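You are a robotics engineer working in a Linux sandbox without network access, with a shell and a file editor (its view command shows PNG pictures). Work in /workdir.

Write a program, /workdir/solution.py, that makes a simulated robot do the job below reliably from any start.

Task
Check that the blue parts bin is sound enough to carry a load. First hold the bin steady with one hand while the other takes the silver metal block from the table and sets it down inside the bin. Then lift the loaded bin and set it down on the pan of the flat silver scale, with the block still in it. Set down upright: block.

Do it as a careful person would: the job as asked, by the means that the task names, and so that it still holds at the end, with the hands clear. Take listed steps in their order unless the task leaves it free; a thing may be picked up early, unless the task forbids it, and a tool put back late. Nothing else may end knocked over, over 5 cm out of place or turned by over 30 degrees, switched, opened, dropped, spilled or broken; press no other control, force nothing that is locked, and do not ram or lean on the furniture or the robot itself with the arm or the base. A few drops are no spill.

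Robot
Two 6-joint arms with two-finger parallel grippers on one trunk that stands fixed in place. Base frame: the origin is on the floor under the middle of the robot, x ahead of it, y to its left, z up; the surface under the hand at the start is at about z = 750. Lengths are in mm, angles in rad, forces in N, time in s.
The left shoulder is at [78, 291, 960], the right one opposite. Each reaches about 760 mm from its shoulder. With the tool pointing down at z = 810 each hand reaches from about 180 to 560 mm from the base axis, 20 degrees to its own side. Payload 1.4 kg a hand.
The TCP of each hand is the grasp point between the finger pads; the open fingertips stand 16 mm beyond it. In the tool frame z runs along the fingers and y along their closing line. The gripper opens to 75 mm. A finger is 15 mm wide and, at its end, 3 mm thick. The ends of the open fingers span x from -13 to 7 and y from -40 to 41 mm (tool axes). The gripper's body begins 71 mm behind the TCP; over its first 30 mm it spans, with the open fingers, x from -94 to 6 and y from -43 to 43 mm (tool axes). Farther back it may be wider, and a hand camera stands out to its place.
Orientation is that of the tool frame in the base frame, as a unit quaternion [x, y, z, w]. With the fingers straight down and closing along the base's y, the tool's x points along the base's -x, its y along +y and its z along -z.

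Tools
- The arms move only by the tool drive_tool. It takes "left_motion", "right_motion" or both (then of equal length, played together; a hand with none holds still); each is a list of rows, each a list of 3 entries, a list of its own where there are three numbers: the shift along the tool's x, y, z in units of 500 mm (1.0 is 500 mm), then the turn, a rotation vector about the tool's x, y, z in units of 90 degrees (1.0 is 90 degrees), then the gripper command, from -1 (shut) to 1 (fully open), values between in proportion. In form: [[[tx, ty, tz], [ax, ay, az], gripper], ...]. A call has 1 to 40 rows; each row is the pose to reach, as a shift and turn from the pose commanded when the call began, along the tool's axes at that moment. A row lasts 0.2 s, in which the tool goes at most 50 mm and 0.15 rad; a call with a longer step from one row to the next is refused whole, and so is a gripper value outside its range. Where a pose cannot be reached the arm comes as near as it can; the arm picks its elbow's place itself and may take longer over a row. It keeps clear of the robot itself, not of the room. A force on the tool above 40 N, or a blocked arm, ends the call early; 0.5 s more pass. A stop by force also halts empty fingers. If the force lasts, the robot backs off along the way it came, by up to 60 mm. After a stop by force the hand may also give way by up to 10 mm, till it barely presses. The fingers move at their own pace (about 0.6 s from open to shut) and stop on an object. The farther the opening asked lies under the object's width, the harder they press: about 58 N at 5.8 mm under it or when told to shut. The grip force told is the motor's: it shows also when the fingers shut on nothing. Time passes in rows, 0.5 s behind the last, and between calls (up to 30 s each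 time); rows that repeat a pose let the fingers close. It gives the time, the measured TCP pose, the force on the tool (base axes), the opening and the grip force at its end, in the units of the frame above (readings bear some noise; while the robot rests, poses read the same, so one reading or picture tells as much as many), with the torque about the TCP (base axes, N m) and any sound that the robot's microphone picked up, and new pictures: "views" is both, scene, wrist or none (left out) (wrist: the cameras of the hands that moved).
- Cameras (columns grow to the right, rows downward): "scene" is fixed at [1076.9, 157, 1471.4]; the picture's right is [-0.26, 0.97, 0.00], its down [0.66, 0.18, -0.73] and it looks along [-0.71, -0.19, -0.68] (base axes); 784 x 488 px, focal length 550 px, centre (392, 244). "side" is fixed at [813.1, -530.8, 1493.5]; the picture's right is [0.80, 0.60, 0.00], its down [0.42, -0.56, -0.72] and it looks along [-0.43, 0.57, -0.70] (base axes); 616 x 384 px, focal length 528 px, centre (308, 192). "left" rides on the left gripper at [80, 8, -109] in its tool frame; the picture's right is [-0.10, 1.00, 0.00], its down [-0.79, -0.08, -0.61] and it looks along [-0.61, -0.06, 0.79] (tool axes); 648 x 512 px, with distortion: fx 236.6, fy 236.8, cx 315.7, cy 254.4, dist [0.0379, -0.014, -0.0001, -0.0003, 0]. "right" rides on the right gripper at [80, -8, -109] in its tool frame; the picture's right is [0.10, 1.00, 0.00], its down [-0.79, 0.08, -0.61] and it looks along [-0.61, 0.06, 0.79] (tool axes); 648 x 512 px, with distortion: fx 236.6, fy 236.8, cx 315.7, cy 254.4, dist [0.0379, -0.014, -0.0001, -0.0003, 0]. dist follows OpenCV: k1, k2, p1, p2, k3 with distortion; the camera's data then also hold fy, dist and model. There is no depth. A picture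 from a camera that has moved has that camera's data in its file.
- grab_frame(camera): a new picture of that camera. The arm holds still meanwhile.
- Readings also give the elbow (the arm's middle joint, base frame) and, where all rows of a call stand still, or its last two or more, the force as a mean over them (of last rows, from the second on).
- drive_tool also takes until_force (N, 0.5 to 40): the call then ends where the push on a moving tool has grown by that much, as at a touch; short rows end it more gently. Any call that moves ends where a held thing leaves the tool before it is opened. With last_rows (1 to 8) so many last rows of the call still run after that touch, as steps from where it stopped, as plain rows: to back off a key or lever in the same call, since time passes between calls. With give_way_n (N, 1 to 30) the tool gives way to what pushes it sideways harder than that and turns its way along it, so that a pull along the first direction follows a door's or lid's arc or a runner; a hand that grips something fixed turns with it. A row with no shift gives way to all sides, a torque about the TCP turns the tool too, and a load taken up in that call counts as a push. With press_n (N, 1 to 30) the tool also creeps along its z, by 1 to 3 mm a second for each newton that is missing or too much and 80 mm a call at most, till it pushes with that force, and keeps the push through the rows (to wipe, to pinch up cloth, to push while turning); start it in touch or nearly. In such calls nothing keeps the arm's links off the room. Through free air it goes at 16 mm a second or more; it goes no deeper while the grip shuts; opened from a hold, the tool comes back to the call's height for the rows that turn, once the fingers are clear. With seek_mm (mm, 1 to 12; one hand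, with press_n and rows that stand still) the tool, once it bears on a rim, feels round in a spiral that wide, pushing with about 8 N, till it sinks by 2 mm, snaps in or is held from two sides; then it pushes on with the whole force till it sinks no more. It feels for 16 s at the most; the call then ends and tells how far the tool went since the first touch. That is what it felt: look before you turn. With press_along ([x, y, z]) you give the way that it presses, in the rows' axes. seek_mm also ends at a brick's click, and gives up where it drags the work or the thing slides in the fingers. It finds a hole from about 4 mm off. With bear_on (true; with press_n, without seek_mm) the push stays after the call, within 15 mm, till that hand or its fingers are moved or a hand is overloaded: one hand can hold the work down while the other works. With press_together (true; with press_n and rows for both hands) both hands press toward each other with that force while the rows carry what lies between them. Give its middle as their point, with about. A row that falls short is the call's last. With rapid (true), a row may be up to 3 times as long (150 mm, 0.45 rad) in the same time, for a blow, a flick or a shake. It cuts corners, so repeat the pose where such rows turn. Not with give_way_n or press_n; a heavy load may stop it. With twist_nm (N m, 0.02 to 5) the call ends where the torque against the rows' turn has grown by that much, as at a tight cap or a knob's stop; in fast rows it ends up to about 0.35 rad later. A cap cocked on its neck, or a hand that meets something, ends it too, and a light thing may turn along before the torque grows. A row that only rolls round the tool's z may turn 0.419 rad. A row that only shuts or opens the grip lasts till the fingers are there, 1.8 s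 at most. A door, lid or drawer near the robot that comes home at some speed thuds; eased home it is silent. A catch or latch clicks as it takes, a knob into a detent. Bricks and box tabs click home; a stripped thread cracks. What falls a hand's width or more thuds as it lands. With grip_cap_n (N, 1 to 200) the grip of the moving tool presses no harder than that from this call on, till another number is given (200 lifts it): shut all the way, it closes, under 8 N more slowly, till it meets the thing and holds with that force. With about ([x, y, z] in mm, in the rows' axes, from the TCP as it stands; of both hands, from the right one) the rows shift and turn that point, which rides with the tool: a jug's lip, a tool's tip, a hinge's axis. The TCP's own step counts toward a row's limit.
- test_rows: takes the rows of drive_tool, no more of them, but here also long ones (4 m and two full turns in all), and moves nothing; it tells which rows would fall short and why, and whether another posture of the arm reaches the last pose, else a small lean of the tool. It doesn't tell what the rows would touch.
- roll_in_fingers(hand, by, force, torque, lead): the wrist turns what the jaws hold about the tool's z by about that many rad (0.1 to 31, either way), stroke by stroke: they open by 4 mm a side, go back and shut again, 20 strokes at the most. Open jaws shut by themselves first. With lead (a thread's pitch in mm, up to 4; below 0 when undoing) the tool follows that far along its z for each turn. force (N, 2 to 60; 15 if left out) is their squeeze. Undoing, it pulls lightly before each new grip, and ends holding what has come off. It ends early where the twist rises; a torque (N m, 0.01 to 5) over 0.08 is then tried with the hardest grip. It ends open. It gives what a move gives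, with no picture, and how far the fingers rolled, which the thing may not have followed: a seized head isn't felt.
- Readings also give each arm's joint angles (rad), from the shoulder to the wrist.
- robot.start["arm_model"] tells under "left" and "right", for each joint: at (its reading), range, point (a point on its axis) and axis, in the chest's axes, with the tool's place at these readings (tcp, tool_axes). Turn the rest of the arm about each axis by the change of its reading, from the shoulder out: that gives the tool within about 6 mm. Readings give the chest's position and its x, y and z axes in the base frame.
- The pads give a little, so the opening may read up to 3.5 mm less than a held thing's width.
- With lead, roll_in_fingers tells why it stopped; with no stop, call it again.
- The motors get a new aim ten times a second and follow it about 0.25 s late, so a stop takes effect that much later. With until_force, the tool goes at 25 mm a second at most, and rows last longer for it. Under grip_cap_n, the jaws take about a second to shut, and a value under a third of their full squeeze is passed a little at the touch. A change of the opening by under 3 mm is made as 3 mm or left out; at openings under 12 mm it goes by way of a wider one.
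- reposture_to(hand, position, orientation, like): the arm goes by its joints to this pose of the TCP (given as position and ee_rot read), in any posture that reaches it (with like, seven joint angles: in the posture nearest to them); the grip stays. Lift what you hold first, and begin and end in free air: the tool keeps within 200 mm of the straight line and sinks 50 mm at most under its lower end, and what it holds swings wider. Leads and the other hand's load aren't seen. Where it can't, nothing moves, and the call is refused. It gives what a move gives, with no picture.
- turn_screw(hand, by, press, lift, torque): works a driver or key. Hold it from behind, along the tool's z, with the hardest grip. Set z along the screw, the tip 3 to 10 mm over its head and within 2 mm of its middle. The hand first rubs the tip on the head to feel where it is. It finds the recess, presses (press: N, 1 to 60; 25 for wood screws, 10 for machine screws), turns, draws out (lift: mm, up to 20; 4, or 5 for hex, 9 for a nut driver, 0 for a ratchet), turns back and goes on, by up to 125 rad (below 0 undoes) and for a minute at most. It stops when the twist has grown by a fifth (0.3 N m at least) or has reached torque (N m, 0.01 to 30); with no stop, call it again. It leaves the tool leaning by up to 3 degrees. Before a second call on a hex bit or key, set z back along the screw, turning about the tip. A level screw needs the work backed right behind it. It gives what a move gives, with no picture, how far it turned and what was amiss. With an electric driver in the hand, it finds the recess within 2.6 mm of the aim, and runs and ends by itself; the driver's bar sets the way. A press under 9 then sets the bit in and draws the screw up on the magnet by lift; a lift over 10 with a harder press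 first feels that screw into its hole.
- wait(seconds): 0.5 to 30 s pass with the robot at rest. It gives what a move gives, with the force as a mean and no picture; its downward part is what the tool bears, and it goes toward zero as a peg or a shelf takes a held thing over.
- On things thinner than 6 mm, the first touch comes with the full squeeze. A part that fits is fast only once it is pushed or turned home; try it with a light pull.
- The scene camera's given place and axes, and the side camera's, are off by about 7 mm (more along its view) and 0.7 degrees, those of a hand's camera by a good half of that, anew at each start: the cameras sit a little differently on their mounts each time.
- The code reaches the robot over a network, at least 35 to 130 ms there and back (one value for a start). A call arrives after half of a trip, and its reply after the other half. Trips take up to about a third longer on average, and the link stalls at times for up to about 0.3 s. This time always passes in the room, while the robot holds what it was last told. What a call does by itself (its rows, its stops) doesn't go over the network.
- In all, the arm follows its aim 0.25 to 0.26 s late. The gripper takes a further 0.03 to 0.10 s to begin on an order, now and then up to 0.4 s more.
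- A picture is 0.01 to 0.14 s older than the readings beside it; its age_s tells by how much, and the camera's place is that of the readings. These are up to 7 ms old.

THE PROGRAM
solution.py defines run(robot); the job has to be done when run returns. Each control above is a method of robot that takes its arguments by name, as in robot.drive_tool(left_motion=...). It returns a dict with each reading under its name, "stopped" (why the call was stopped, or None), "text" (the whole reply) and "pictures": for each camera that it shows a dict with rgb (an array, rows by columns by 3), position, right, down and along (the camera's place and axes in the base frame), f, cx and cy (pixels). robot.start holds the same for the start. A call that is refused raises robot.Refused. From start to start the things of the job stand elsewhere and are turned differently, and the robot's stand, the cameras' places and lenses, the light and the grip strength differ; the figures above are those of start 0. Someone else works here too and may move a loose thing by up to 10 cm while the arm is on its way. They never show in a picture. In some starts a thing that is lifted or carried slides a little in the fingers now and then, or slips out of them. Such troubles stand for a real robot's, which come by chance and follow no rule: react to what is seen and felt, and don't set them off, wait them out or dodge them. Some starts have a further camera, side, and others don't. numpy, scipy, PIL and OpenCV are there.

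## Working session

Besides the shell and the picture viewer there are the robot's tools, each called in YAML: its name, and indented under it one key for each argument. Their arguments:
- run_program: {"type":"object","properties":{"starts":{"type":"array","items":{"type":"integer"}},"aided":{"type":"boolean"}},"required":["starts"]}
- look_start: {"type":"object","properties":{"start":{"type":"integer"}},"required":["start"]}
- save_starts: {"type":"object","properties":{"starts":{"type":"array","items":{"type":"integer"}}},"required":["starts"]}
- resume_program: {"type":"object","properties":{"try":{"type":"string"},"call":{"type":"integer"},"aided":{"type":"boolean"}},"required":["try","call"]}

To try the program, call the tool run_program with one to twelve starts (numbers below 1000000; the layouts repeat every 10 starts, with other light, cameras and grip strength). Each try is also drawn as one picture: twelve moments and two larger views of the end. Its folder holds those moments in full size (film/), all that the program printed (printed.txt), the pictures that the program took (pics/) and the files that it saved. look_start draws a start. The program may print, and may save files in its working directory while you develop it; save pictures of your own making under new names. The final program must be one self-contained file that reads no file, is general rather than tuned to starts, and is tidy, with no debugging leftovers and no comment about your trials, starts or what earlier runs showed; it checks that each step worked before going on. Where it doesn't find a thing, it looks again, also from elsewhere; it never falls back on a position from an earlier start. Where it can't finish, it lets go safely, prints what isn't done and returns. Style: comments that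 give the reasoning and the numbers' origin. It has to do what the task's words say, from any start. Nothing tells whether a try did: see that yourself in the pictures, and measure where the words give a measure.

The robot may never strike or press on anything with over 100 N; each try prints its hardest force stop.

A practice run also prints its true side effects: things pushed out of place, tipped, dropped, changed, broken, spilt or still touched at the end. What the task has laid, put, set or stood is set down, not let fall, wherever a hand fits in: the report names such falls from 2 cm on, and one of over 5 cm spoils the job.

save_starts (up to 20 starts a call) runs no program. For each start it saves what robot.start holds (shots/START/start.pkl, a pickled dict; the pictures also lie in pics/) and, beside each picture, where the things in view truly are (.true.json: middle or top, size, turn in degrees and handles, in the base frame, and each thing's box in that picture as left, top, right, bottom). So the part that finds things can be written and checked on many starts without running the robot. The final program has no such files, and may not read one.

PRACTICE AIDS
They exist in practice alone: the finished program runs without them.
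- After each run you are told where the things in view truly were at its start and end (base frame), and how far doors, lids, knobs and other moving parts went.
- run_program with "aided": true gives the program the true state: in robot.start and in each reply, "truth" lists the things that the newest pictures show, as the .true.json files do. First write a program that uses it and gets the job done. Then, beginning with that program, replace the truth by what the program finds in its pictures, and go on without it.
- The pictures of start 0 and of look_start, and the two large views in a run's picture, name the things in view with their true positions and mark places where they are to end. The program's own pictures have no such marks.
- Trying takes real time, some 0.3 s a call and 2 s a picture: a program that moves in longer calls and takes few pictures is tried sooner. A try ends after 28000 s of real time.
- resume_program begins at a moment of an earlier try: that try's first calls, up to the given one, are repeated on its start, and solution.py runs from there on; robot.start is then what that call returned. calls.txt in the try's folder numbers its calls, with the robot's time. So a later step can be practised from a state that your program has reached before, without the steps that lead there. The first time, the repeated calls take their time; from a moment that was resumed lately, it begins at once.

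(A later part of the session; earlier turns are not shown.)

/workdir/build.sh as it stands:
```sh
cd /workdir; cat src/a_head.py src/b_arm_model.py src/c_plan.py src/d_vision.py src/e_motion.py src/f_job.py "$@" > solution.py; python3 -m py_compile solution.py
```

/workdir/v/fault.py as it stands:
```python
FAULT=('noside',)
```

run_program:
  starts: [130,131,132,133,134,135,136,137,138,139]

```text
start 130: the program ran to its end; ended at 112 s after 107 calls; force stops 0; side effects: none; picture: runs/034_start130/film.png
truly, at the start (base frame, mm): blue parts bin middle [491.0, -40.0, 812.0], turned -103.0 degrees; short test block middle [273.0, -114.0, 787.0], turned 56.0 degrees; cover bin top [491.0, -40.0, 754.0], turned -103.0 degrees; parts scale pan top [677.0, 143.0, 768.0], turned -135.0 degrees; usb stick middle [316.0, -340.0, 754.0], turned -65.0 degrees; parts scale tare button middle [565.0, 178.0, 769.0], slid to -0.0 (shut 0.0, open 2.0); down button middle [538.0, -293.0, 798.0], slid to -0.0 (shut 0.0, open 3.0); probe button middle [517.0, -319.0, 798.0], slid to -0.0 (shut 0.0, open 3.0); speed dial middle [488.0, -350.0, 804.0], turned to 70.0 degrees (shut 0.0, open 70.0); power switch middle [573.0, -264.0, 798.0], turned to 20.0 degrees (shut 0.0, open 20.0); up button middle [560.0, -311.0, 798.0], slid to -0.0 (shut 0.0, open 3.0); cycle button middle [539.0, -337.0, 798.0], slid to -0.0 (shut 0.0, open 3.0); jog box middle [558.0, -330.0, 773.0], turned -129.0 degrees; emergency stop middle [534.0, -387.0, 815.0], slid to 0.0 (shut 0.0, open 7.0); parts scale middle [665.0, 156.0, 759.0], turned -135.0 degrees
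truly, at the end (base frame, mm): blue parts bin middle [684.0, 136.0, 830.0], turned -44.0 degrees; short test block middle [718.0, 167.0, 809.0], turned 122.0 degrees; usb stick middle [316.0, -340.0, 754.0], turned -65.0 degrees; speed dial middle [488.0, -350.0, 804.0], turned to 70.0 degrees (shut 0.0, open 70.0); probe button middle [517.0, -319.0, 798.0], slid to -0.0 (shut 0.0, open 3.0); emergency stop middle [534.0, -387.0, 815.0], slid to 0.0 (shut 0.0, open 7.0); down button middle [538.0, -293.0, 798.0], slid to -0.0 (shut 0.0, open 3.0); cycle button middle [539.0, -337.0, 798.0], slid to -0.0 (shut 0.0, open 3.0); up button middle [560.0, -311.0, 798.0], slid to -0.0 (shut 0.0, open 3.0); jog box middle [558.0, -330.0, 773.0], turned -129.0 degrees; power switch middle [573.0, -264.0, 798.0], turned to 20.0 degrees (shut 0.0, open 20.0); parts scale tare button middle [565.0, 178.0, 769.0], slid to -0.0 (shut 0.0, open 2.0); parts scale middle [665.0, 156.0, 759.0], turned -135.0 degrees
truly, parts that move: parts scale tare button slides from 0 (shut) to 2 (open) mm: -0 at the start, -0 to -0 on the way, -0 at the end; down button slides from 0 (shut) to 3 (open) mm: -0 at the start, -0 to -0 on the way, -0 at the end; probe button slides from 0 (shut) to 3 (open) mm: -0 at the start, -0 to -0 on the way, -0 at the end; speed dial turns from 0 (shut) to 70 (open) degrees: 70 at the start, 70 to 70 on the way, 70 at the end; power switch turns from 0 (shut) to 20 (open) degrees: 20 at the start, 20 to 20 on the way, 20 at the end; up button slides from 0 (shut) to 3 (open) mm: -0 at the start, -0 to -0 on the way, -0 at the end; cycle button slides from 0 (shut) to 3 (open) mm: -0 at the start, -0 to -0 on the way, -0 at the end; emergency stop slides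 from 0 (shut) to 7 (open) mm: 0 at the start, 0 to 0 on the way, 0 at the end
Done: the bin stands on the scale's pan with the block upright in it.

start 131: the program ran to its end; ended at 115 s after 110 calls; force stops 0; side effects: none; picture: runs/034_start131/film.png
truly, at the start (base frame, mm): blue parts bin middle [523.0, 33.0, 812.0], turned 21.0 degrees; short test block middle [269.0, -54.0, 787.0], turned -87.0 degrees; cover bin top [523.0, 33.0, 754.0], turned 21.0 degrees; parts scale pan top [677.0, 214.0, 768.0], turned -135.0 degrees; usb stick middle [316.0, -269.0, 754.0], turned -65.0 degrees; speed dial middle [488.0, -279.0, 804.0], turned to 70.0 degrees (shut 0.0, open 70.0); probe button middle [517.0, -248.0, 798.0], slid to -0.0 (shut 0.0, open 3.0); down button middle [538.0, -223.0, 798.0], slid to -0.0 (shut 0.0, open 3.0); parts scale tare button middle [565.0, 248.0, 769.0], slid to -0.0 (shut 0.0, open 2.0); power switch middle [573.0, -193.0, 798.0], turned to 20.0 degrees (shut 0.0, open 20.0); cycle button middle [539.0, -266.0, 798.0], slid to -0.0 (shut 0.0, open 3.0); up button middle [560.0, -241.0, 798.0], slid to -0.0 (shut 0.0, open 3.0); jog box middle [558.0, -259.0, 773.0], turned -129.0 degrees; emergency stop middle [534.0, -317.0, 815.0], slid to 0.0 (shut 0.0, open 7.0); parts scale middle [665.0, 226.0, 759.0], turned -135.0 degrees
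truly, at the end (base frame, mm): blue parts bin middle [692.0, 217.0, 830.0], turned 20.0 degrees; short test block middle [724.0, 156.0, 809.0], turned -160.0 degrees; cover bin top [692.0, 217.0, 772.0], turned 20.0 degrees; parts scale pan top [677.0, 214.0, 768.0], turned -135.0 degrees; speed dial middle [488.0, -279.0, 804.0], turned to 70.0 degrees (shut 0.0, open 70.0); usb stick middle [316.0, -269.0, 754.0], turned -65.0 degrees; emergency stop middle [534.0, -317.0, 815.0], slid to 0.0 (shut 0.0, open 7.0); probe button middle [517.0, -248.0, 798.0], slid to -0.0 (shut 0.0, open 3.0); cycle button middle [539.0, -266.0, 798.0], slid to -0.0 (shut 0.0, open 3.0); down button middle [538.0, -223.0, 798.0], slid to -0.0 (shut 0.0, open 3.0); up button middle [560.0, -241.0, 798.0], slid to -0.0 (shut 0.0, open 3.0); jog box middle [558.0, -259.0, 773.0], turned -129.0 degrees; parts scale tare button middle [565.0, 248.0, 769.0], slid to -0.0 (shut 0.0, open 2.0); power switch middle [573.0, -193.0, 798.0], turned to 20.0 degrees (shut 0.0, open 20.0); parts scale middle [665.0, 226.0, 759.0], turned -135.0 degrees
truly, parts that move: speed dial turns from 0 (shut) to 70 (open) degrees: 70 at the start, 70 to 70 on the way, 70 at the end; probe button slides from 0 (shut) to 3 (open) mm: -0 at the start, -0 to -0 on the way, -0 at the end; down button slides from 0 (shut) to 3 (open) mm: -0 at the start, -0 to -0 on the way, -0 at the end; parts scale tare button slides from 0 (shut) to 2 (open) mm: -0 at the start, -0 to -0 on the way, -0 at the end; power switch turns from 0 (shut) to 20 (open) degrees: 20 at the start, 20 to 20 on the way, 20 at the end; cycle button slides from 0 (shut) to 3 (open) mm: -0 at the start, -0 to -0 on the way, -0 at the end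; up button slides from 0 (shut) to 3 (open) mm: -0 at the start, -0 to -0 on the way, -0 at the end; emergency stop slides from 0 (shut) to 7 (open) mm: 0 at the start, 0 to 0 on the way, 0 at the end
Done: the bin stands on the scale's pan with the block upright in it.

start 132: the program ran to its end; ended at 121 s after 122 calls; force stops 0; side effects: none; picture: runs/034_start132/film.png
truly, at the start (base frame, mm): blue parts bin middle [557.0, -27.0, 812.0], turned 28.0 degrees; short test block middle [474.0, -175.0, 787.0], turned -11.0 degrees; cover bin top [557.0, -27.0, 754.0], turned 28.0 degrees; parts scale pan top [713.0, 108.0, 768.0], turned -135.0 degrees; usb stick middle [352.0, -375.0, 754.0], turned -65.0 degrees; parts scale tare button middle [600.0, 142.0, 769.0], slid to -0.0 (shut 0.0, open 2.0); speed dial middle [523.0, -385.0, 804.0], turned to 70.0 degrees (shut 0.0, open 70.0); probe button middle [552.0, -354.0, 798.0], slid to -0.0 (shut 0.0, open 3.0); down button middle [573.0, -329.0, 798.0], slid to -0.0 (shut 0.0, open 3.0); power switch middle [609.0, -299.0, 798.0], turned to 20.0 degrees (shut 0.0, open 20.0); cycle button middle [575.0, -372.0, 798.0], slid to -0.0 (shut 0.0, open 3.0); up button middle [595.0, -347.0, 798.0], slid to -0.0 (shut 0.0, open 3.0); jog box middle [593.0, -366.0, 773.0], turned -129.0 degrees; emergency stop middle [569.0, -423.0, 815.0], slid to 0.0 (shut 0.0, open 7.0)
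truly, at the end (base frame, mm): blue parts bin middle [729.0, 133.0, 830.0], turned 29.0 degrees; short test block middle [754.0, 98.0, 809.0], turned 30.0 degrees; cover bin top [729.0, 133.0, 772.0], turned 29.0 degrees; parts scale pan top [713.0, 108.0, 768.0], turned -135.0 degrees; usb stick middle [352.0, -375.0, 754.0], turned -65.0 degrees; speed dial middle [523.0, -385.0, 804.0], turned to 70.0 degrees (shut 0.0, open 70.0); probe button middle [552.0, -354.0, 798.0], slid to -0.0 (shut 0.0, open 3.0); down button middle [573.0, -329.0, 798.0], slid to -0.0 (shut 0.0, open 3.0); emergency stop middle [569.0, -423.0, 815.0], slid to 0.0 (shut 0.0, open 7.0); cycle button middle [575.0, -372.0, 798.0], slid to -0.0 (shut 0.0, open 3.0); up button middle [595.0, -347.0, 798.0], slid to -0.0 (shut 0.0, open 3.0); power switch middle [609.0, -299.0, 798.0], turned to 20.0 degrees (shut 0.0, open 20.0); jog box middle [593.0, -366.0, 773.0], turned -129.0 degrees; parts scale tare button middle [600.0, 142.0, 769.0], slid to -0.0 (shut 0.0, open 2.0)
truly, parts that move: parts scale tare button slides from 0 (shut) to 2 (open) mm: -0 at the start, -0 to -0 on the way, -0 at the end; speed dial turns from 0 (shut) to 70 (open) degrees: 70 at the start, 70 to 70 on the way, 70 at the end; probe button slides from 0 (shut) to 3 (open) mm: -0 at the start, -0 to -0 on the way, -0 at the end; down button slides from 0 (shut) to 3 (open) mm: -0 at the start, -0 to -0 on the way, -0 at the end; power switch turns from 0 (shut) to 20 (open) degrees: 20 at the start, 20 to 20 on the way, 20 at the end; cycle button slides from 0 (shut) to 3 (open) mm: -0 at the start, -0 to -0 on the way, -0 at the end; up button slides from 0 (shut) to 3 (open) mm: -0 at the start, -0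 to -0 on the way, -0 at the end; emergency stop slides from 0 (shut) to 7 (open) mm: 0 at the start, 0 to 0 on the way, 0 at the end
Done: the bin stands on the scale's pan with the block upright in it.

start 133: the program ran to its end; ended at 179 s after 122 calls; force stops 0; side effects: short block tipped; short block was dropped, not set down; short test block was let fall 12 cm into its place; picture: runs/034_start133/film.png
truly, at the start (base frame, mm): blue parts bin middle [413.0, -61.0, 812.0], turned -160.0 degrees; short test block middle [228.0, -272.0, 787.0], turned 118.0 degrees; parts scale pan top [677.0, 72.0, 768.0], turned -135.0 degrees; usb stick middle [316.0, -411.0, 754.0], turned -65.0 degrees; parts scale tare button middle [565.0, 107.0, 769.0], slid to -0.0 (shut 0.0, open 2.0); down button middle [538.0, -364.0, 798.0], slid to -0.0 (shut 0.0, open 3.0); probe button middle [517.0, -390.0, 798.0], slid to -0.0 (shut 0.0, open 3.0); speed dial middle [488.0, -421.0, 804.0], turned to 70.0 degrees (shut 0.0, open 70.0); power switch middle [573.0, -335.0, 798.0], turned to 20.0 degrees (shut 0.0, open 20.0); up button middle [560.0, -382.0, 798.0], slid to -0.0 (shut 0.0, open 3.0); cycle button middle [539.0, -408.0, 798.0], slid to -0.0 (shut 0.0, open 3.0); jog box middle [558.0, -401.0, 773.0], turned -129.0 degrees; emergency stop middle [534.0, -458.0, 815.0], slid to 0.0 (shut 0.0, open 7.0)
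truly, at the end (base frame, mm): blue parts bin middle [413.0, -62.0, 812.0], turned -160.0 degrees; short test block middle [199.0, -241.0, 768.0], turned -164.0 degrees; cover bin top [413.0, -62.0, 754.0], turned -160.0 degrees; parts scale pan top [677.0, 72.0, 768.0], turned -135.0 degrees; usb stick middle [316.0, -411.0, 754.0], turned -65.0 degrees; speed dial middle [488.0, -421.0, 804.0], turned to 70.0 degrees (shut 0.0, open 70.0); probe button middle [517.0, -390.0, 798.0], slid to -0.0 (shut 0.0, open 3.0); down button middle [538.0, -364.0, 798.0], slid to -0.0 (shut 0.0, open 3.0); cycle button middle [539.0, -408.0, 798.0], slid to -0.0 (shut 0.0, open 3.0); emergency stop middle [534.0, -458.0, 815.0], slid to 0.0 (shut 0.0, open 7.0); up button middle [560.0, -382.0, 798.0], slid to -0.0 (shut 0.0, open 3.0); power switch middle [573.0, -335.0, 798.0], turned to 20.0 degrees (shut 0.0, open 20.0); jog box middle [558.0, -401.0, 773.0], turned -129.0 degrees; parts scale tare button middle [565.0, 107.0, 769.0], slid to -0.0 (shut 0.0, open 2.0)
truly, parts that move: parts scale tare button slides from 0 (shut) to 2 (open) mm: -0 at the start, -0 to -0 on the way, -0 at the end; down button slides from 0 (shut) to 3 (open) mm: -0 at the start, -0 to -0 on the way, -0 at the end; probe button slides from 0 (shut) to 3 (open) mm: -0 at the start, -0 to -0 on the way, -0 at the end; speed dial turns from 0 (shut) to 70 (open) degrees: 70 at the start, 70 to 70 on the way, 70 at the end; power switch turns from 0 (shut) to 20 (open) degrees: 20 at the start, 20 to 20 on the way, 20 at the end; up button slides from 0 (shut) to 3 (open) mm: -0 at the start, -0 to -0 on the way, -0 at the end; cycle button slides from 0 (shut) to 3 (open) mm: -0 at the start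, -0 to -0 on the way, -0 at the end; emergency stop slides from 0 (shut) to 7 (open) mm: 0 at the start, 0 to 0 on the way, 0 at the end
Trouble: it slipped out of the right hand.
Trouble: the right hand can't reach so far.
Trouble: the right hand can't reach so far.
Trouble: the right hand can't reach so far.
Trouble: the right hand can't reach so far.
Trouble: the right hand can't reach so far.
Not done: the block does not stand in the bin, and the loaded bin is not on the scale's pan.

start 134: the program ran to its end; ended at 112 s after 108 calls; force stops 0; side effects: none; picture: runs/034_start134/film.png
truly, at the start (base frame, mm): blue parts bin middle [491.0, -56.0, 812.0], turned 77.0 degrees; short test block middle [359.0, -187.0, 787.0], turned -56.0 degrees; cover bin top [491.0, -56.0, 754.0], turned 77.0 degrees; parts scale pan top [677.0, 143.0, 768.0], turned -135.0 degrees; parts scale tare button middle [565.0, 178.0, 769.0], slid to -0.0 (shut 0.0, open 2.0); usb stick middle [316.0, -340.0, 754.0], turned -65.0 degrees; speed dial middle [488.0, -350.0, 804.0], turned to 70.0 degrees (shut 0.0, open 70.0); probe button middle [517.0, -319.0, 798.0], slid to -0.0 (shut 0.0, open 3.0); down button middle [538.0, -293.0, 798.0], slid to -0.0 (shut 0.0, open 3.0); power switch middle [573.0, -264.0, 798.0], turned to 20.0 degrees (shut 0.0, open 20.0); cycle button middle [539.0, -337.0, 798.0], slid to -0.0 (shut 0.0, open 3.0); up button middle [560.0, -311.0, 798.0], slid to -0.0 (shut 0.0, open 3.0); emergency stop middle [534.0, -387.0, 815.0], slid to 0.0 (shut 0.0, open 7.0); jog box middle [558.0, -330.0, 773.0], turned -129.0 degrees; parts scale middle [665.0, 156.0, 759.0], turned -135.0 degrees
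truly, at the end (base frame, mm): blue parts bin middle [676.0, 140.0, 830.0], turned 137.0 degrees; short test block middle [703.0, 172.0, 809.0], turned 31.0 degrees; usb stick middle [316.0, -340.0, 754.0], turned -65.0 degrees; speed dial middle [488.0, -350.0, 804.0], turned to 70.0 degrees (shut 0.0, open 70.0); probe button middle [517.0, -319.0, 798.0], slid to -0.0 (shut 0.0, open 3.0); emergency stop middle [534.0, -387.0, 815.0], slid to 0.0 (shut 0.0, open 7.0); down button middle [538.0, -293.0, 798.0], slid to -0.0 (shut 0.0, open 3.0); cycle button middle [539.0, -337.0, 798.0], slid to -0.0 (shut 0.0, open 3.0); up button middle [560.0, -311.0, 798.0], slid to -0.0 (shut 0.0, open 3.0); jog box middle [558.0, -330.0, 773.0], turned -129.0 degrees; power switch middle [573.0, -264.0, 798.0], turned to 20.0 degrees (shut 0.0, open 20.0); parts scale tare button middle [565.0, 178.0, 769.0], slid to -0.0 (shut 0.0, open 2.0); parts scale middle [665.0, 156.0, 759.0], turned -135.0 degrees
truly, parts that move: parts scale tare button slides from 0 (shut) to 2 (open) mm: -0 at the start, -0 to -0 on the way, -0 at the end; speed dial turns from 0 (shut) to 70 (open) degrees: 70 at the start, 70 to 70 on the way, 70 at the end; probe button slides from 0 (shut) to 3 (open) mm: -0 at the start, -0 to -0 on the way, -0 at the end; down button slides from 0 (shut) to 3 (open) mm: -0 at the start, -0 to -0 on the way, -0 at the end; power switch turns from 0 (shut) to 20 (open) degrees: 20 at the start, 20 to 20 on the way, 20 at the end; cycle button slides from 0 (shut) to 3 (open) mm: -0 at the start, -0 to -0 on the way, -0 at the end; up button slides from 0 (shut) to 3 (open) mm: -0 at the start, -0 to -0 on the way, -0 at the end; emergency stop slides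 from 0 (shut) to 7 (open) mm: 0 at the start, 0 to 0 on the way, 0 at the end
Done: the bin stands on the scale's pan with the block upright in it.

start 135: the program ran to its end; ended at 116 s after 115 calls; force stops 0; side effects: none; picture: runs/034_start135/film.png
truly, at the start (base frame, mm): blue parts bin middle [438.0, -13.0, 812.0], turned -115.0 degrees; short test block middle [259.0, -96.0, 787.0], turned -86.0 degrees; cover bin top [438.0, -13.0, 754.0], turned -115.0 degrees; parts scale pan top [677.0, 143.0, 768.0], turned -135.0 degrees; usb stick middle [316.0, -340.0, 754.0], turned -65.0 degrees; speed dial middle [488.0, -350.0, 804.0], turned to 70.0 degrees (shut 0.0, open 70.0); down button middle [538.0, -293.0, 798.0], slid to -0.0 (shut 0.0, open 3.0); probe button middle [517.0, -319.0, 798.0], slid to -0.0 (shut 0.0, open 3.0); power switch middle [573.0, -264.0, 798.0], turned to 20.0 degrees (shut 0.0, open 20.0); up button middle [560.0, -311.0, 798.0], slid to -0.0 (shut 0.0, open 3.0); cycle button middle [539.0, -337.0, 798.0], slid to -0.0 (shut 0.0, open 3.0); parts scale tare button middle [565.0, 178.0, 769.0], slid to -0.0 (shut 0.0, open 2.0); jog box middle [558.0, -330.0, 773.0], turned -129.0 degrees; emergency stop middle [534.0, -387.0, 815.0], slid to 0.0 (shut 0.0, open 7.0); parts scale middle [665.0, 156.0, 759.0], turned -135.0 degrees
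truly, at the end (base frame, mm): blue parts bin middle [682.0, 136.0, 830.0], turned -44.0 degrees; short test block middle [715.0, 167.0, 809.0], turned -44.0 degrees; cover bin top [682.0, 136.0, 772.0], turned -44.0 degrees; parts scale pan top [677.0, 143.0, 768.0], turned -135.0 degrees; usb stick middle [316.0, -340.0, 754.0], turned -65.0 degrees; speed dial middle [488.0, -350.0, 804.0], turned to 70.0 degrees (shut 0.0, open 70.0); probe button middle [517.0, -319.0, 798.0], slid to -0.0 (shut 0.0, open 3.0); emergency stop middle [534.0, -387.0, 815.0], slid to 0.0 (shut 0.0, open 7.0); down button middle [538.0, -293.0, 798.0], slid to -0.0 (shut 0.0, open 3.0); cycle button middle [539.0, -337.0, 798.0], slid to -0.0 (shut 0.0, open 3.0); up button middle [560.0, -311.0, 798.0], slid to -0.0 (shut 0.0, open 3.0); jog box middle [558.0, -330.0, 773.0], turned -129.0 degrees; power switch middle [573.0, -264.0, 798.0], turned to 20.0 degrees (shut 0.0, open 20.0); parts scale tare button middle [565.0, 178.0, 769.0], slid to -0.0 (shut 0.0, open 2.0); parts scale middle [665.0, 156.0, 759.0], turned -135.0 degrees
truly, parts that move: speed dial turns from 0 (shut) to 70 (open) degrees: 70 at the start, 70 to 70 on the way, 70 at the end; down button slides from 0 (shut) to 3 (open) mm: -0 at the start, -0 to -0 on the way, -0 at the end; probe button slides from 0 (shut) to 3 (open) mm: -0 at the start, -0 to -0 on the way, -0 at the end; power switch turns from 0 (shut) to 20 (open) degrees: 20 at the start, 20 to 20 on the way, 20 at the end; up button slides from 0 (shut) to 3 (open) mm: -0 at the start, -0 to -0 on the way, -0 at the end; cycle button slides from 0 (shut) to 3 (open) mm: -0 at the start, -0 to -0 on the way, -0 at the end; parts scale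 tare button slides from 0 (shut) to 2 (open) mm: -0 at the start, -0 to -0 on the way, -0 at the end; emergency stop slides from 0 (shut) to 7 (open) mm: 0 at the start, 0 to 0 on the way, 0 at the end
Done: the bin stands on the scale's pan with the block upright in it.

start 136: the program ran to its end; ended at 133 s after 127 calls; force stops 0; side effects: none; picture: runs/034_start136/film.png
truly, at the start (base frame, mm): blue parts bin middle [467.0, 5.0, 812.0], turned 36.0 degrees; short test block middle [269.0, -102.0, 787.0], turned -166.0 degrees; cover bin top [467.0, 5.0, 754.0], turned 36.0 degrees; parts scale pan top [677.0, 143.0, 768.0], turned -135.0 degrees; usb stick middle [316.0, -340.0, 754.0], turned -65.0 degrees; parts scale tare button middle [565.0, 178.0, 769.0], slid to -0.0 (shut 0.0, open 2.0); down button middle [538.0, -293.0, 798.0], slid to -0.0 (shut 0.0, open 3.0); probe button middle [517.0, -319.0, 798.0], slid to -0.0 (shut 0.0, open 3.0); speed dial middle [488.0, -350.0, 804.0], turned to 70.0 degrees (shut 0.0, open 70.0); power switch middle [573.0, -264.0, 798.0], turned to 20.0 degrees (shut 0.0, open 20.0); up button middle [560.0, -311.0, 798.0], slid to -0.0 (shut 0.0, open 3.0); cycle button middle [539.0, -337.0, 798.0], slid to -0.0 (shut 0.0, open 3.0); jog box middle [558.0, -330.0, 773.0], turned -129.0 degrees; emergency stop middle [534.0, -387.0, 815.0], slid to 0.0 (shut 0.0, open 7.0); parts scale middle [665.0, 156.0, 759.0], turned -135.0 degrees
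truly, at the end (base frame, mm): blue parts bin middle [676.0, 142.0, 830.0], turned 136.0 degrees; short test block middle [717.0, 166.0, 809.0], turned -149.0 degrees; cover bin top [676.0, 142.0, 772.0], turned 136.0 degrees; parts scale pan top [677.0, 143.0, 768.0], turned -135.0 degrees; usb stick middle [316.0, -340.0, 754.0], turned -65.0 degrees; speed dial middle [488.0, -350.0, 804.0], turned to 70.0 degrees (shut 0.0, open 70.0); probe button middle [517.0, -319.0, 798.0], slid to -0.0 (shut 0.0, open 3.0); emergency stop middle [534.0, -387.0, 815.0], slid to 0.0 (shut 0.0, open 7.0); down button middle [538.0, -293.0, 798.0], slid to -0.0 (shut 0.0, open 3.0); cycle button middle [539.0, -337.0, 798.0], slid to -0.0 (shut 0.0, open 3.0); up button middle [560.0, -311.0, 798.0], slid to -0.0 (shut 0.0, open 3.0); jog box middle [558.0, -330.0, 773.0], turned -129.0 degrees; power switch middle [573.0, -264.0, 798.0], turned to 20.0 degrees (shut 0.0, open 20.0); parts scale tare button middle [565.0, 178.0, 769.0], slid to -0.0 (shut 0.0, open 2.0); parts scale middle [665.0, 156.0, 759.0], turned -135.0 degrees
truly, parts that move: parts scale tare button slides from 0 (shut) to 2 (open) mm: -0 at the start, -0 to -0 on the way, -0 at the end; down button slides from 0 (shut) to 3 (open) mm: -0 at the start, -0 to -0 on the way, -0 at the end; probe button slides from 0 (shut) to 3 (open) mm: -0 at the start, -0 to -0 on the way, -0 at the end; speed dial turns from 0 (shut) to 70 (open) degrees: 70 at the start, 70 to 70 on the way, 70 at the end; power switch turns from 0 (shut) to 20 (open) degrees: 20 at the start, 20 to 20 on the way, 20 at the end; up button slides from 0 (shut) to 3 (open) mm: -0 at the start, -0 to -0 on the way, -0 at the end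; cycle button slides from 0 (shut) to 3 (open) mm: -0 at the start, -0 to -0 on the way, -0 at the end; emergency stop slides from 0 (shut) to 7 (open) mm: 0 at the start, 0 to 0 on the way, 0 at the end
Done: the bin stands on the scale's pan with the block upright in it.

start 137: the program ran to its end; ended at 211 s after 203 calls; force stops 0; side effects: none; picture: runs/034_start137/film.png
truly, at the start (base frame, mm): blue parts bin middle [440.0, -71.0, 812.0], turned -97.0 degrees; short test block middle [486.0, -202.0, 787.0], turned 49.0 degrees; cover bin top [440.0, -71.0, 754.0], turned -97.0 degrees; parts scale pan top [578.0, 180.0, 768.0], turned -90.0 degrees; parts scale tare button middle [474.0, 125.0, 769.0], slid to -0.0 (shut 0.0, open 2.0); parts scale middle [560.0, 180.0, 759.0], turned -90.0 degrees
truly, at the end (base frame, mm): blue parts bin middle [577.0, 175.0, 830.0], turned -140.0 degrees; short test block middle [588.0, 156.0, 809.0], turned 23.0 degrees; cover bin top [577.0, 175.0, 772.0], turned -140.0 degrees; parts scale pan top [578.0, 180.0, 768.0], turned -90.0 degrees; parts scale tare button middle [474.0, 125.0, 769.0], slid to -0.0 (shut 0.0, open 2.0); parts scale middle [560.0, 180.0, 759.0], turned -90.0 degrees; usb stick middle [664.0, -417.0, 754.0], turned -20.0 degrees
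truly, parts that move: parts scale tare button slides from 0 (shut) to 2 (open) mm: -0 at the start, -0 to -0 on the way, -0 at the end; power switch turns from 0 (shut) to 20 (open) degrees: 20 at the start, 20 to 20 on the way, 20 at the end; down button slides from 0 (shut) to 3 (open) mm: -0 at the start, -0 to -0 on the way, -0 at the end; up button slides from 0 (shut) to 3 (open) mm: -0 at the start, -0 to -0 on the way, -0 at the end; probe button slides from 0 (shut) to 3 (open) mm: -0 at the start, -0 to -0 on the way, -0 at the end; cycle button slides from 0 (shut) to 3 (open) mm: -0 at the start, -0 to -0 on the way, -0 at the end; speed dial turns from 0 (shut) to 70 (open) degrees: 70 at the start, 70 to 70 on the way, 70 at the end; emergency stop slides from 0 (shut) to 7 (open) mm: 0 at the start, 0 to 0 on the way, 0 at the end
Trouble: the bin is not where it was.
Done: the bin stands on the scale's pan with the block upright in it.

start 138: the program ran to its end; ended at 123 s after 120 calls; force stops 0; side effects: none; picture: runs/034_start138/film.png
truly, at the start (base frame, mm): blue parts bin middle [445.0, -28.0, 812.0], turned -158.0 degrees; short test block middle [316.0, -151.0, 787.0], turned -83.0 degrees; cover bin top [445.0, -28.0, 754.0], turned -158.0 degrees; parts scale pan top [713.0, 107.0, 768.0], turned -135.0 degrees; usb stick middle [352.0, -375.0, 754.0], turned -65.0 degrees; speed dial middle [523.0, -385.0, 804.0], turned to 70.0 degrees (shut 0.0, open 70.0); probe button middle [552.0, -354.0, 798.0], slid to -0.0 (shut 0.0, open 3.0); down button middle [573.0, -329.0, 798.0], slid to -0.0 (shut 0.0, open 3.0); power switch middle [608.0, -300.0, 798.0], turned to 20.0 degrees (shut 0.0, open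 20.0); cycle button middle [575.0, -373.0, 798.0], slid to -0.0 (shut 0.0, open 3.0); up button middle [595.0, -347.0, 798.0], slid to -0.0 (shut 0.0, open 3.0); jog box middle [593.0, -366.0, 773.0], turned -129.0 degrees; emergency stop middle [569.0, -423.0, 815.0], slid to 0.0 (shut 0.0, open 7.0); parts scale tare button middle [600.0, 142.0, 769.0], slid to -0.0 (shut 0.0, open 2.0); parts scale middle [700.0, 120.0, 759.0], turned -135.0 degrees
truly, at the end (base frame, mm): blue parts bin middle [729.0, 128.0, 830.0], turned -151.0 degrees; short test block middle [750.0, 117.0, 809.0], turned -151.0 degrees; cover bin top [729.0, 128.0, 772.0], turned -151.0 degrees; usb stick middle [352.0, -375.0, 754.0], turned -65.0 degrees; speed dial middle [523.0, -385.0, 804.0], turned to 70.0 degrees (shut 0.0, open 70.0); probe button middle [552.0, -354.0, 798.0], slid to -0.0 (shut 0.0, open 3.0); down button middle [573.0, -329.0, 798.0], slid to -0.0 (shut 0.0, open 3.0); cycle button middle [575.0, -373.0, 798.0], slid to -0.0 (shut 0.0, open 3.0); emergency stop middle [569.0, -423.0, 815.0], slid to 0.0 (shut 0.0, open 7.0); up button middle [595.0, -347.0, 798.0], slid to -0.0 (shut 0.0, open 3.0); power switch middle [608.0, -300.0, 798.0], turned to 20.0 degrees (shut 0.0, open 20.0); jog box middle [593.0, -366.0, 773.0], turned -129.0 degrees; parts scale tare button middle [600.0, 142.0, 769.0], slid to -0.0 (shut 0.0, open 2.0)
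truly, parts that move: speed dial turns from 0 (shut) to 70 (open) degrees: 70 at the start, 70 to 70 on the way, 70 at the end; probe button slides from 0 (shut) to 3 (open) mm: -0 at the start, -0 to -0 on the way, -0 at the end; down button slides from 0 (shut) to 3 (open) mm: -0 at the start, -0 to -0 on the way, -0 at the end; power switch turns from 0 (shut) to 20 (open) degrees: 20 at the start, 20 to 20 on the way, 20 at the end; cycle button slides from 0 (shut) to 3 (open) mm: -0 at the start, -0 to -0 on the way, -0 at the end; up button slides from 0 (shut) to 3 (open) mm: -0 at the start, -0 to -0 on the way, -0 at the end; emergency stop slides from 0 (shut) to 7 (open) mm: 0 at the start, 0 to 0 on the way, 0 at the end; parts scale tare button slides from 0 (shut) to 2 (open) mm: -0 at the start, -0 to -0 on the way, -0 at the end
Done: the bin stands on the scale's pan with the block upright in it.

start 139: the program ran to its end; ended at 118 s after 108 calls; force stops 0; side effects: none; picture: runs/034_start139/film.png
truly, at the start (base frame, mm): blue parts bin middle [474.0, 4.0, 812.0], turned -132.0 degrees; short test block middle [313.0, -159.0, 787.0], turned -174.0 degrees; cover bin top [474.0, 4.0, 754.0], turned -132.0 degrees; parts scale pan top [677.0, 143.0, 768.0], turned -135.0 degrees; usb stick middle [316.0, -340.0, 754.0], turned -65.0 degrees; speed dial middle [488.0, -350.0, 804.0], turned to 70.0 degrees (shut 0.0, open 70.0); down button middle [538.0, -293.0, 798.0], slid to -0.0 (shut 0.0, open 3.0); probe button middle [517.0, -319.0, 798.0], slid to -0.0 (shut 0.0, open 3.0); parts scale tare button middle [565.0, 178.0, 769.0], slid to -0.0 (shut 0.0, open 2.0); power switch middle [573.0, -264.0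, 798.0], turned to 20.0 degrees (shut 0.0, open 20.0); up button middle [560.0, -311.0, 798.0], slid to -0.0 (shut 0.0, open 3.0); cycle button middle [539.0, -337.0, 798.0], slid to -0.0 (shut 0.0, open 3.0); jog box middle [558.0, -330.0, 773.0], turned -129.0 degrees; emergency stop middle [534.0, -387.0, 815.0], slid to 0.0 (shut 0.0, open 7.0); parts scale middle [665.0, 156.0, 759.0], turned -135.0 degrees
truly, at the end (base frame, mm): blue parts bin middle [689.0, 150.0, 830.0], turned -162.0 degrees; short test block middle [704.0, 108.0, 809.0], turned 107.0 degrees; cover bin top [689.0, 150.0, 772.0], turned -162.0 degrees; parts scale pan top [677.0, 143.0, 768.0], turned -135.0 degrees; usb stick middle [316.0, -340.0, 754.0], turned -65.0 degrees; speed dial middle [488.0, -350.0, 804.0], turned to 70.0 degrees (shut 0.0, open 70.0); probe button middle [517.0, -319.0, 798.0], slid to -0.0 (shut 0.0, open 3.0); emergency stop middle [534.0, -387.0, 815.0], slid to 0.0 (shut 0.0, open 7.0); down button middle [538.0, -293.0, 798.0], slid to -0.0 (shut 0.0, open 3.0); cycle button middle [539.0, -337.0, 798.0], slid to -0.0 (shut 0.0, open 3.0); up button middle [560.0, -311.0, 798.0], slid to -0.0 (shut 0.0, open 3.0); jog box middle [558.0, -330.0, 773.0], turned -129.0 degrees; power switch middle [573.0, -264.0, 798.0], turned to 20.0 degrees (shut 0.0, open 20.0); parts scale tare button middle [565.0, 178.0, 769.0], slid to -0.0 (shut 0.0, open 2.0); parts scale middle [665.0, 156.0, 759.0], turned -135.0 degrees
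truly, parts that move: speed dial turns from 0 (shut) to 70 (open) degrees: 70 at the start, 70 to 70 on the way, 70 at the end; down button slides from 0 (shut) to 3 (open) mm: -0 at the start, -0 to -0 on the way, -0 at the end; probe button slides from 0 (shut) to 3 (open) mm: -0 at the start, -0 to -0 on the way, -0 at the end; parts scale tare button slides from 0 (shut) to 2 (open) mm: -0 at the start, -0 to -0 on the way, -0 at the end; power switch turns from 0 (shut) to 20 (open) degrees: 20 at the start, 20 to 20 on the way, 20 at the end; up button slides from 0 (shut) to 3 (open) mm: -0 at the start, -0 to -0 on the way, -0 at the end; cycle button slides from 0 (shut) to 3 (open) mm: -0 at the start, -0 to -0 on the way, -0 at the end; emergency stop slides from 0 (shut) to 7 (open) mm: 0 at the start, 0 to 0 on the way, 0 at the end
Done: the bin stands on the scale's pan with the block upright in it.
```

```bash
cd /workdir && md5sum solution.py final_c.py && ls runs/034_start133 runs/034_start133/pics | head -120 && sed -n 1,125p runs/034_start133/calls.txt | cut -c1-200
```

```text
067a9dbe23857e2d2ae1f877f72048e4  solution.py
067a9dbe23857e2d2ae1f877f72048e4  final_c.py
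runs/034_start133:
calls.txt
film
film.png
pics
printed.txt
solution.py

runs/034_start133/pics:
000_left.json
000_left.png
000_right.json
000_right.png
000_scene.json
000_scene.png
000_side.json
000_side.png
006_scene.json
006_scene.png
007_side.json
007_side.png
008_left.json
008_left.png
010_scene.json
010_scene.png
011_side.json
011_side.png
012_left.json
012_left.png
016_scene.json
016_scene.png
017_side.json
017_side.png
018_right.json
018_right.png
021_scene.json
021_scene.png
022_side.json
022_side.png
023_right.json
023_right.png
025_scene.json
025_scene.png
026_side.json
026_side.png
027_right.json
027_right.png
036_scene.json
036_scene.png
037_side.json
037_side.png
038_right.json
038_right.png
041_scene.json
041_scene.png
042_side.json
042_side.png
043_right.json
043_right.png
047_scene.json
047_scene.png
048_side.json
048_side.png
049_right.json
049_right.png
052_scene.json
052_scene.png
053_side.json
053_side.png
054_right.json
054_right.png
056_scene.json
056_scene.png
057_side.json
057_side.png
058_right.json
058_right.png
065_scene.json
065_scene.png
066_side.json
066_side.png
067_right.json
067_right.png
070_scene.json
070_scene.png
071_side.json
071_side.png
072_right.json
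072_right.png
074_scene.json
074_scene.png
075_side.json
075_side.png
076_right.json
076_right.png
083_scene.json
083_scene.png
084_side.json
084_side.png
085_right.json
085_right.png
088_scene.json
088_scene.png
089_side.json
089_side.png
090_right.json
090_right.png
092_scene.json
092_scene.png
093_side.json
093_side.png
094_right.json
094_right.png
101_scene.json
101_scene.png
102_side.json
102_side.png
103_right.json
103_right.png
106_scene.json
1 10.7 s drive_tool
2 11.5 s reposture_to
3 16.1 s drive_tool
4 16.2 s grab_frame
5 16.3 s grab_frame
6 16.3 s grab_frame
7 19.6 s drive_tool
8 19.6 s grab_frame
9 19.7 s grab_frame
10 19.8 s grab_frame
11 23.6 s drive_tool
12 25.5 s drive_tool
13 25.6 s grab_frame
14 25.7 s grab_frame
15 25.8 s grab_frame
16 32.2 s drive_tool
17 32.3 s grab_frame
18 32.4 s grab_frame
19 32.5 s grab_frame
20 34.9 s drive_tool
21 35.0 s grab_frame
22 35.1 s grab_frame
23 35.2 s grab_frame
24 37.7 s drive_tool
25 39.5 s drive_tool
26 42.5 s drive_tool
27 43.2 s reposture_to
28 49.0 s drive_tool
29 49.8 s reposture_to
30 49.9 s grab_frame
31 49.9 s grab_frame
32 50.0 s grab_frame
33 56.0 s drive_tool
34 56.0 s grab_frame
35 56.1 s grab_frame
36 56.2 s grab_frame
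37 60.8 s drive_tool
38 61.6 s reposture_to
39 62.3 s grab_frame
40 62.4 s grab_frame
41 62.5 s grab_frame
42 69.0 s drive_tool
43 69.0 s grab_frame
44 69.2 s grab_frame
45 69.2 s grab_frame
46 71.4 s drive_tool
47 71.5 s grab_frame
48 71.6 s grab_frame
49 71.7 s grab_frame
50 72.8 s drive_tool
51 73.5 s reposture_to
52 75.7 s drive_tool
53 81.9 s drive_tool
54 82.6 s reposture_to
55 82.7 s grab_frame
56 82.8 s grab_frame
57 82.9 s grab_frame
58 91.2 s drive_tool
59 91.3 s grab_frame
60 91.4 s grab_frame
61 91.4 s grab_frame
62 93.6 s drive_tool
63 93.7 s grab_frame
64 93.8 s grab_frame
65 93.8 s grab_frame
66 94.9 s drive_tool
67 95.8 s reposture_to
68 97.9 s drive_tool
69 104.1 s drive_tool
70 104.9 s reposture_to
71 104.9 s grab_frame
72 105.0 s grab_frame
73 105.1 s grab_frame
74 113.3 s drive_tool
75 113.3 s grab_frame
76 113.5 s grab_frame
77 113.6 s grab_frame
78 115.9 s drive_tool
79 116.0 s grab_frame
80 116.1 s grab_frame
81 116.2 s grab_frame
82 117.5 s drive_tool
83 119.7 s drive_tool
84 125.7 s drive_tool
85 126.5 s reposture_to
86 126.5 s grab_frame
87 126.6 s grab_frame
88 126.7 s grab_frame
89 135.0 s drive_tool
90 135.0 s grab_frame
91 135.1 s grab_frame
92 135.2 s grab_frame
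93 137.4 s drive_tool
94 137.4 s grab_frame
95 137.5 s grab_frame
96 137.6 s grab_frame
97 138.8 s drive_tool
98 139.5 s reposture_to
99 141.7 s drive_tool
100 147.7 s drive_tool
101 148.4 s reposture_to
102 148.5 s grab_frame
103 148.6 s grab_frame
104 148.7 s grab_frame
105 156.9 s drive_tool
106 157.0 s grab_frame
107 157.1 s grab_frame
108 157.2 s grab_frame
109 159.3 s drive_tool
110 159.4 s grab_frame
111 159.5 s grab_frame
112 159.6 s grab_frame
113 160.7 s drive_tool
114 161.5 s reposture_to
115 163.6 s drive_tool
116 169.8 s drive_tool
117 170.6 s reposture_to
118 172.3 s drive_tool
119 174.1 s drive_tool
120 178.1 s drive_tool
121 178.9 s reposture_to
```

View /workdir/runs/034_start133/film.png

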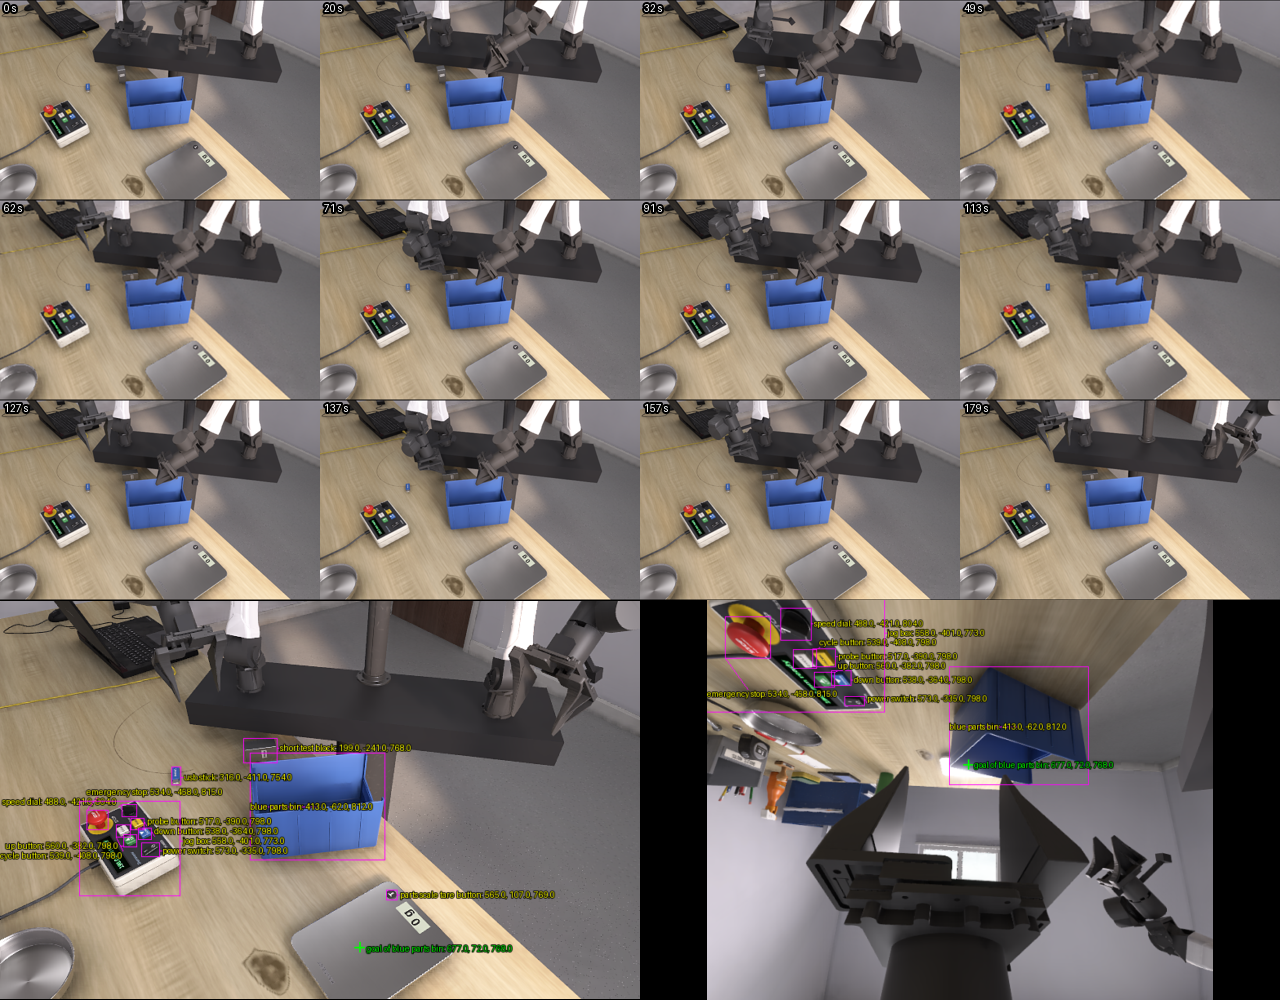

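```bash
cd /workdir && cat devwrap.py; cat rp2.py | head -60; echo "FAULT=()" > v/fault.py; sh build.sh devwrap.py v/fault.py
```

```text
# ---- development only
import traceback, pickle
np.set_printoptions(precision=1,suppress=True,linewidth=200)
_TXT=[]; _T={}; _J=[None]; _REC=[]; _TR=[]; _AIM={}
def _log(s): _TXT.append(s)
def _tp(name):
    t=_T.get({'bin':'blue parts bin','block':'short test block','scale':'parts scale pan'}[name])
    if not t: return ''
    return f"[{' '.join('%d'%v for v in t.get('centre',t.get('top')))} y{t['yaw']:.0f} t{t.get('tilt',0):.0f}]"
def _p(P,mid=0): return 'None' if P is None else f"({' '.join('%d'%round(v) for v in to_world(P,mid*UP))} y{np.degrees(yaw_of(P)):.0f} t{np.degrees(lean_of(P)):.0f})"
class _Robot:
    def __init__(s,r):
        if 'noside' in FAULT: r.start['pictures'].pop('side',None)
        s.r=r; s.start=r.start; s.Refused=r.Refused; s.n=0; s.note(r.start)
    def note(s,r):
        for t in r.get('truth',[]): _T[t['name']]=t
        return r
    def drive_tool(s,**k):
        s.n+=1; r=s.note(s.r.drive_tool(**k))
        h='left' if 'left_motion' in k else 'right'; _TR.append((s.n,h,len(k[h+'_motion']),{q:v for q,v in r.items() if q.startswith(h) or q=='time_s'},_J[0].arms[h].error))
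        if r['stopped']: _log('  STOP '+str(r['stopped']))
        if 'out of reach' in r['text']: _log('  SHORT '+str([l for l in r['text'].split('\n') if 'out of reach' in l])[:300])
        snd=[l for l in r['text'].split('\n') if 'sound' in l or 'heard' in l or 'thud' in l]
        if snd: _log('  SND '+str(snd))
        return r
    def reposture_to(s,**k):
        h=k['hand']
        try: r=s.note(s.r.reposture_to(**k))
        except s.Refused as e: s.n+=1; _log('  REFUSED '+str(e)); raise
        s.n+=1; _AIM[s.n]=np.array(k['position']),Rotation.from_quat(k['orientation']).as_matrix()
        _TR.append((s.n,h,0,{q:v for q,v in r.items() if q.startswith(h) or q=='time_s'},_J[0].arms[h].error))
        if r['stopped']: _log('  STOP(rep) '+str(r['stopped']))
        snd=[l for l in r['text'].split('\n') if 'sound' in l or 'heard' in l or 'thud' in l]
        if snd: _log('  SND '+str(snd))
        return r
    def grab_frame(s,**k): s.n+=1; return s.note(s.r.grab_frame(**k))
def _wrap(name,fmt):
    f=getattr(Job,name)
    def g(self,*a,**k):
        if name.startswith(('see_','watch_')) and _SAVE:
            pre={n:getattr(self,n) for n in('bin','block','scale')}; mounts={c:(m.error,m.leeway) for c,m in self.cameras.mounts.items()}; grips={h:x.grip for h,x in self.arms.items()}
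        r=f(self,*a,**k)
        if name.startswith(('see_','watch_')) and _SAVE:
            pics={c:{**p,'rgb':cv2.imencode('.png',p['rgb'])[1]} for c,p in self.link.pictures.items()}
            _REC.append(dict(name=name,n=self.link.robot.n,pre=pre,mounts=mounts,grips=grips,holder=self.holder and self.holder.hand,args=[[x.hand for x in v] if isinstance(v,list) else getattr(v,'hand',v) for v in a],kw=k,reply={q:v for q,v in self.link.reply.items() if q not in('pictures','truth','text','arm_model')},pics=None if _REC and _REC[-1]['n']==self.link.robot.n else pics,truth=dict(_T)))
        _log(f"{self.link.robot.n} {self.link.reply['time_s']:.0f}s {name} "+fmt(self,r,*a)); return r
    setattr(Job,name,g)
_SAVE=True
_s=lambda n,mid:(lambda j,r,*a:f"{r.score:.2f} {_p(r.pose,mid)} {_tp(n)} "+' '.join(v.camera[:2]+(str(np.r_[v.error[:3],np.degrees(v.error[3:])].round().astype(int).tolist()).replace(' ','') if v.camera in OTHER else '') for v in r.views))
_wrap('see_bin',_s('bin',62.5)); _wrap('see_footing',_s('bin',62.5)); _wrap('see_block',_s('block',0)); _wrap('see_scale',lambda j,r,*a:f"{r.score:.2f} {_p(r.pose and compose(r.pose,(PAN,np.eye(3))))} {_tp('scale')} "+' '.join(v.camera[:2] for v in r.views))
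_wrap('watch_bin',lambda j,r:f"{_F[0]:.2f} {_p(j.bin,62.5)} {_tp('bin')} blk {_tp('block')}")
_wrap('watch_block',lambda j,r,a:f"{_F[0]:.2f} {_p(a.held_pose)} {_tp('block')} grip {a.grip[0]} {np.degrees(np.arccos(-a.grip[1][2,2])):.0f}")
_wrap('take',lambda j,r,a,n,g,*x:f"{n} {a.hand} open {a.opening} grip {a.grip[0]} {np.degrees(np.arccos(-a.grip[1][2,2])):.0f}")
_wrap('set_down',lambda j,r,a,p:f"{_p(p)} held {_p(a.held_pose)} F {j.link.reply[a.hand+'_contact_force']}")
_wrap('watch_rim',lambda j,r,a:f"{_F[0]:.2f} {_p(a.held_pose)} {_tp('block')}")
_wrap('find_top',lambda j,r,*a:f"known {j.top_known} {_p(j.block)} {_tp('block')}")
_wrap('look_at',lambda j,r,a,t,sd:f"{r} {a.hand} {t} {sd}")
_drive=Arm.drive
def _d(self,aim,*a,**k):
    _AIM[self.link.robot.n+1]=aim; return _drive(self,aim,*a,**k)
Arm.drive=_d
_init=Job.__init__
def _i(self,r): _J[0]=self; _init(self,r)
Job.__init__=_i
_F=[0]; _follow=follow
def follow(*a):
    r=_follow(*a); _F[0]=r.score; return r
_print=print
def print(*a): _log('## '+' '.join(map(str,a))); _print(*a)
_bring=Job.bring; _HIT=[0]
def _b(self,arm,pose,*a,**k):
    _bring(self,arm,pose,*a,**k)
    if _HIT[0]: return
    hit=('binlift' in FAULT and arm is self.holder) or ('binmid' in FAULT and arm is self.holder and self.share_over_scale(pose)>0.15) \
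        or ('blockover' in FAULT and arm is not self.holder and self.inside_bin(pose[0])) or ('blockhigh' in FAULT and arm is not self.holder)
    if hit:
        _HIT[0]=1; _log('FAULT'); self.link.drive(arm.hand,[[[0,0,0],[0,0,0],0.3]]*5); self.link.drive(arm.hand,[[[0,0,.0],[0,0,0],0.3]]*2)
        arm.aim=shifted(arm.read,70*UP) if False else arm.aim
        h=arm.held_pose; g=arm.grip; arm.grip=None; arm.asked_opening=48; arm.move(shifted(arm.pose,(70 if arm is self.holder else 0)*UP),CAREFUL); arm.set_opening(0); arm.grip=compose(inverse(h),arm.pose)
        raise Trouble('it slipped (injected)')
Job.bring=_b
_wrap('make_room',lambda j,r:f"{_p(j.bin,62.5)} {_tp('bin')}")
_step=Job.step
def _st(self):
    try: return _step(self)
    except Trouble: raise
    except Exception: _log('BUG '+traceback.format_exc()); _print('BUG'); raise
Job.step=_st
_run=run
def run(robot):
    try: _run(_Robot(robot))
    except Exception: _log(traceback.format_exc()); _print(traceback.format_exc()[-600:])
    finally: open('log.txt','w').write('\n'.join(_TXT)+'\n'); pickle.dump(_REC,open('rec.pkl','wb')); pickle.dump((_TR,_AIM),open('trace.pkl','wb'))
# replay from a try's own pictures
from rp import *
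import rp,json,os
_R=load('/workdir/runs/021_start50')[0]
def _cam(p): return np.array(p['position']),np.array([p[k] for k in('right','down','along')]).T
MOUNT={h:compose(inverse((np.array(_R['reply'][h+'_position']),Rotation.from_quat(_R['reply'][h+'_ee_rot']).as_matrix())),_cam(_R['pics'][h])) for h in OTHER}
def groups(d):
    F=sorted((int(os.path.basename(f).split('_')[0]),f) for f in glob.glob(f'{d}/pics/*.json')); G=[]; last=-9
    for n,f in F:
        c=f.split('_')[-1][:-5]
        if n>last+1 or c in G[-1][1]: G.append((n,{}))
        G[-1][1][c]=f; last=n
    return G
def job_at(g,opening={}):
    pics={c:{**json.load(open(f)),'rgb':cv2.imread(f[:-4]+'png')[...,::-1]} for c,f in g.items()}; reply={}
    for h in OTHER:
        t=compose(_cam(pics[h]),inverse(MOUNT[h])) if h in pics else PARK[h]
        reply|={h+'_position':t[0],h+'_ee_rot':Rotation.from_matrix(t[1]).as_quat(),h+'_opening':opening.get(h,75)}
    j=Job(SimpleNamespace(start={**reply,'pictures':pics})); j.there=[j.arms[h] for h in OTHER if h in pics]; return j
```

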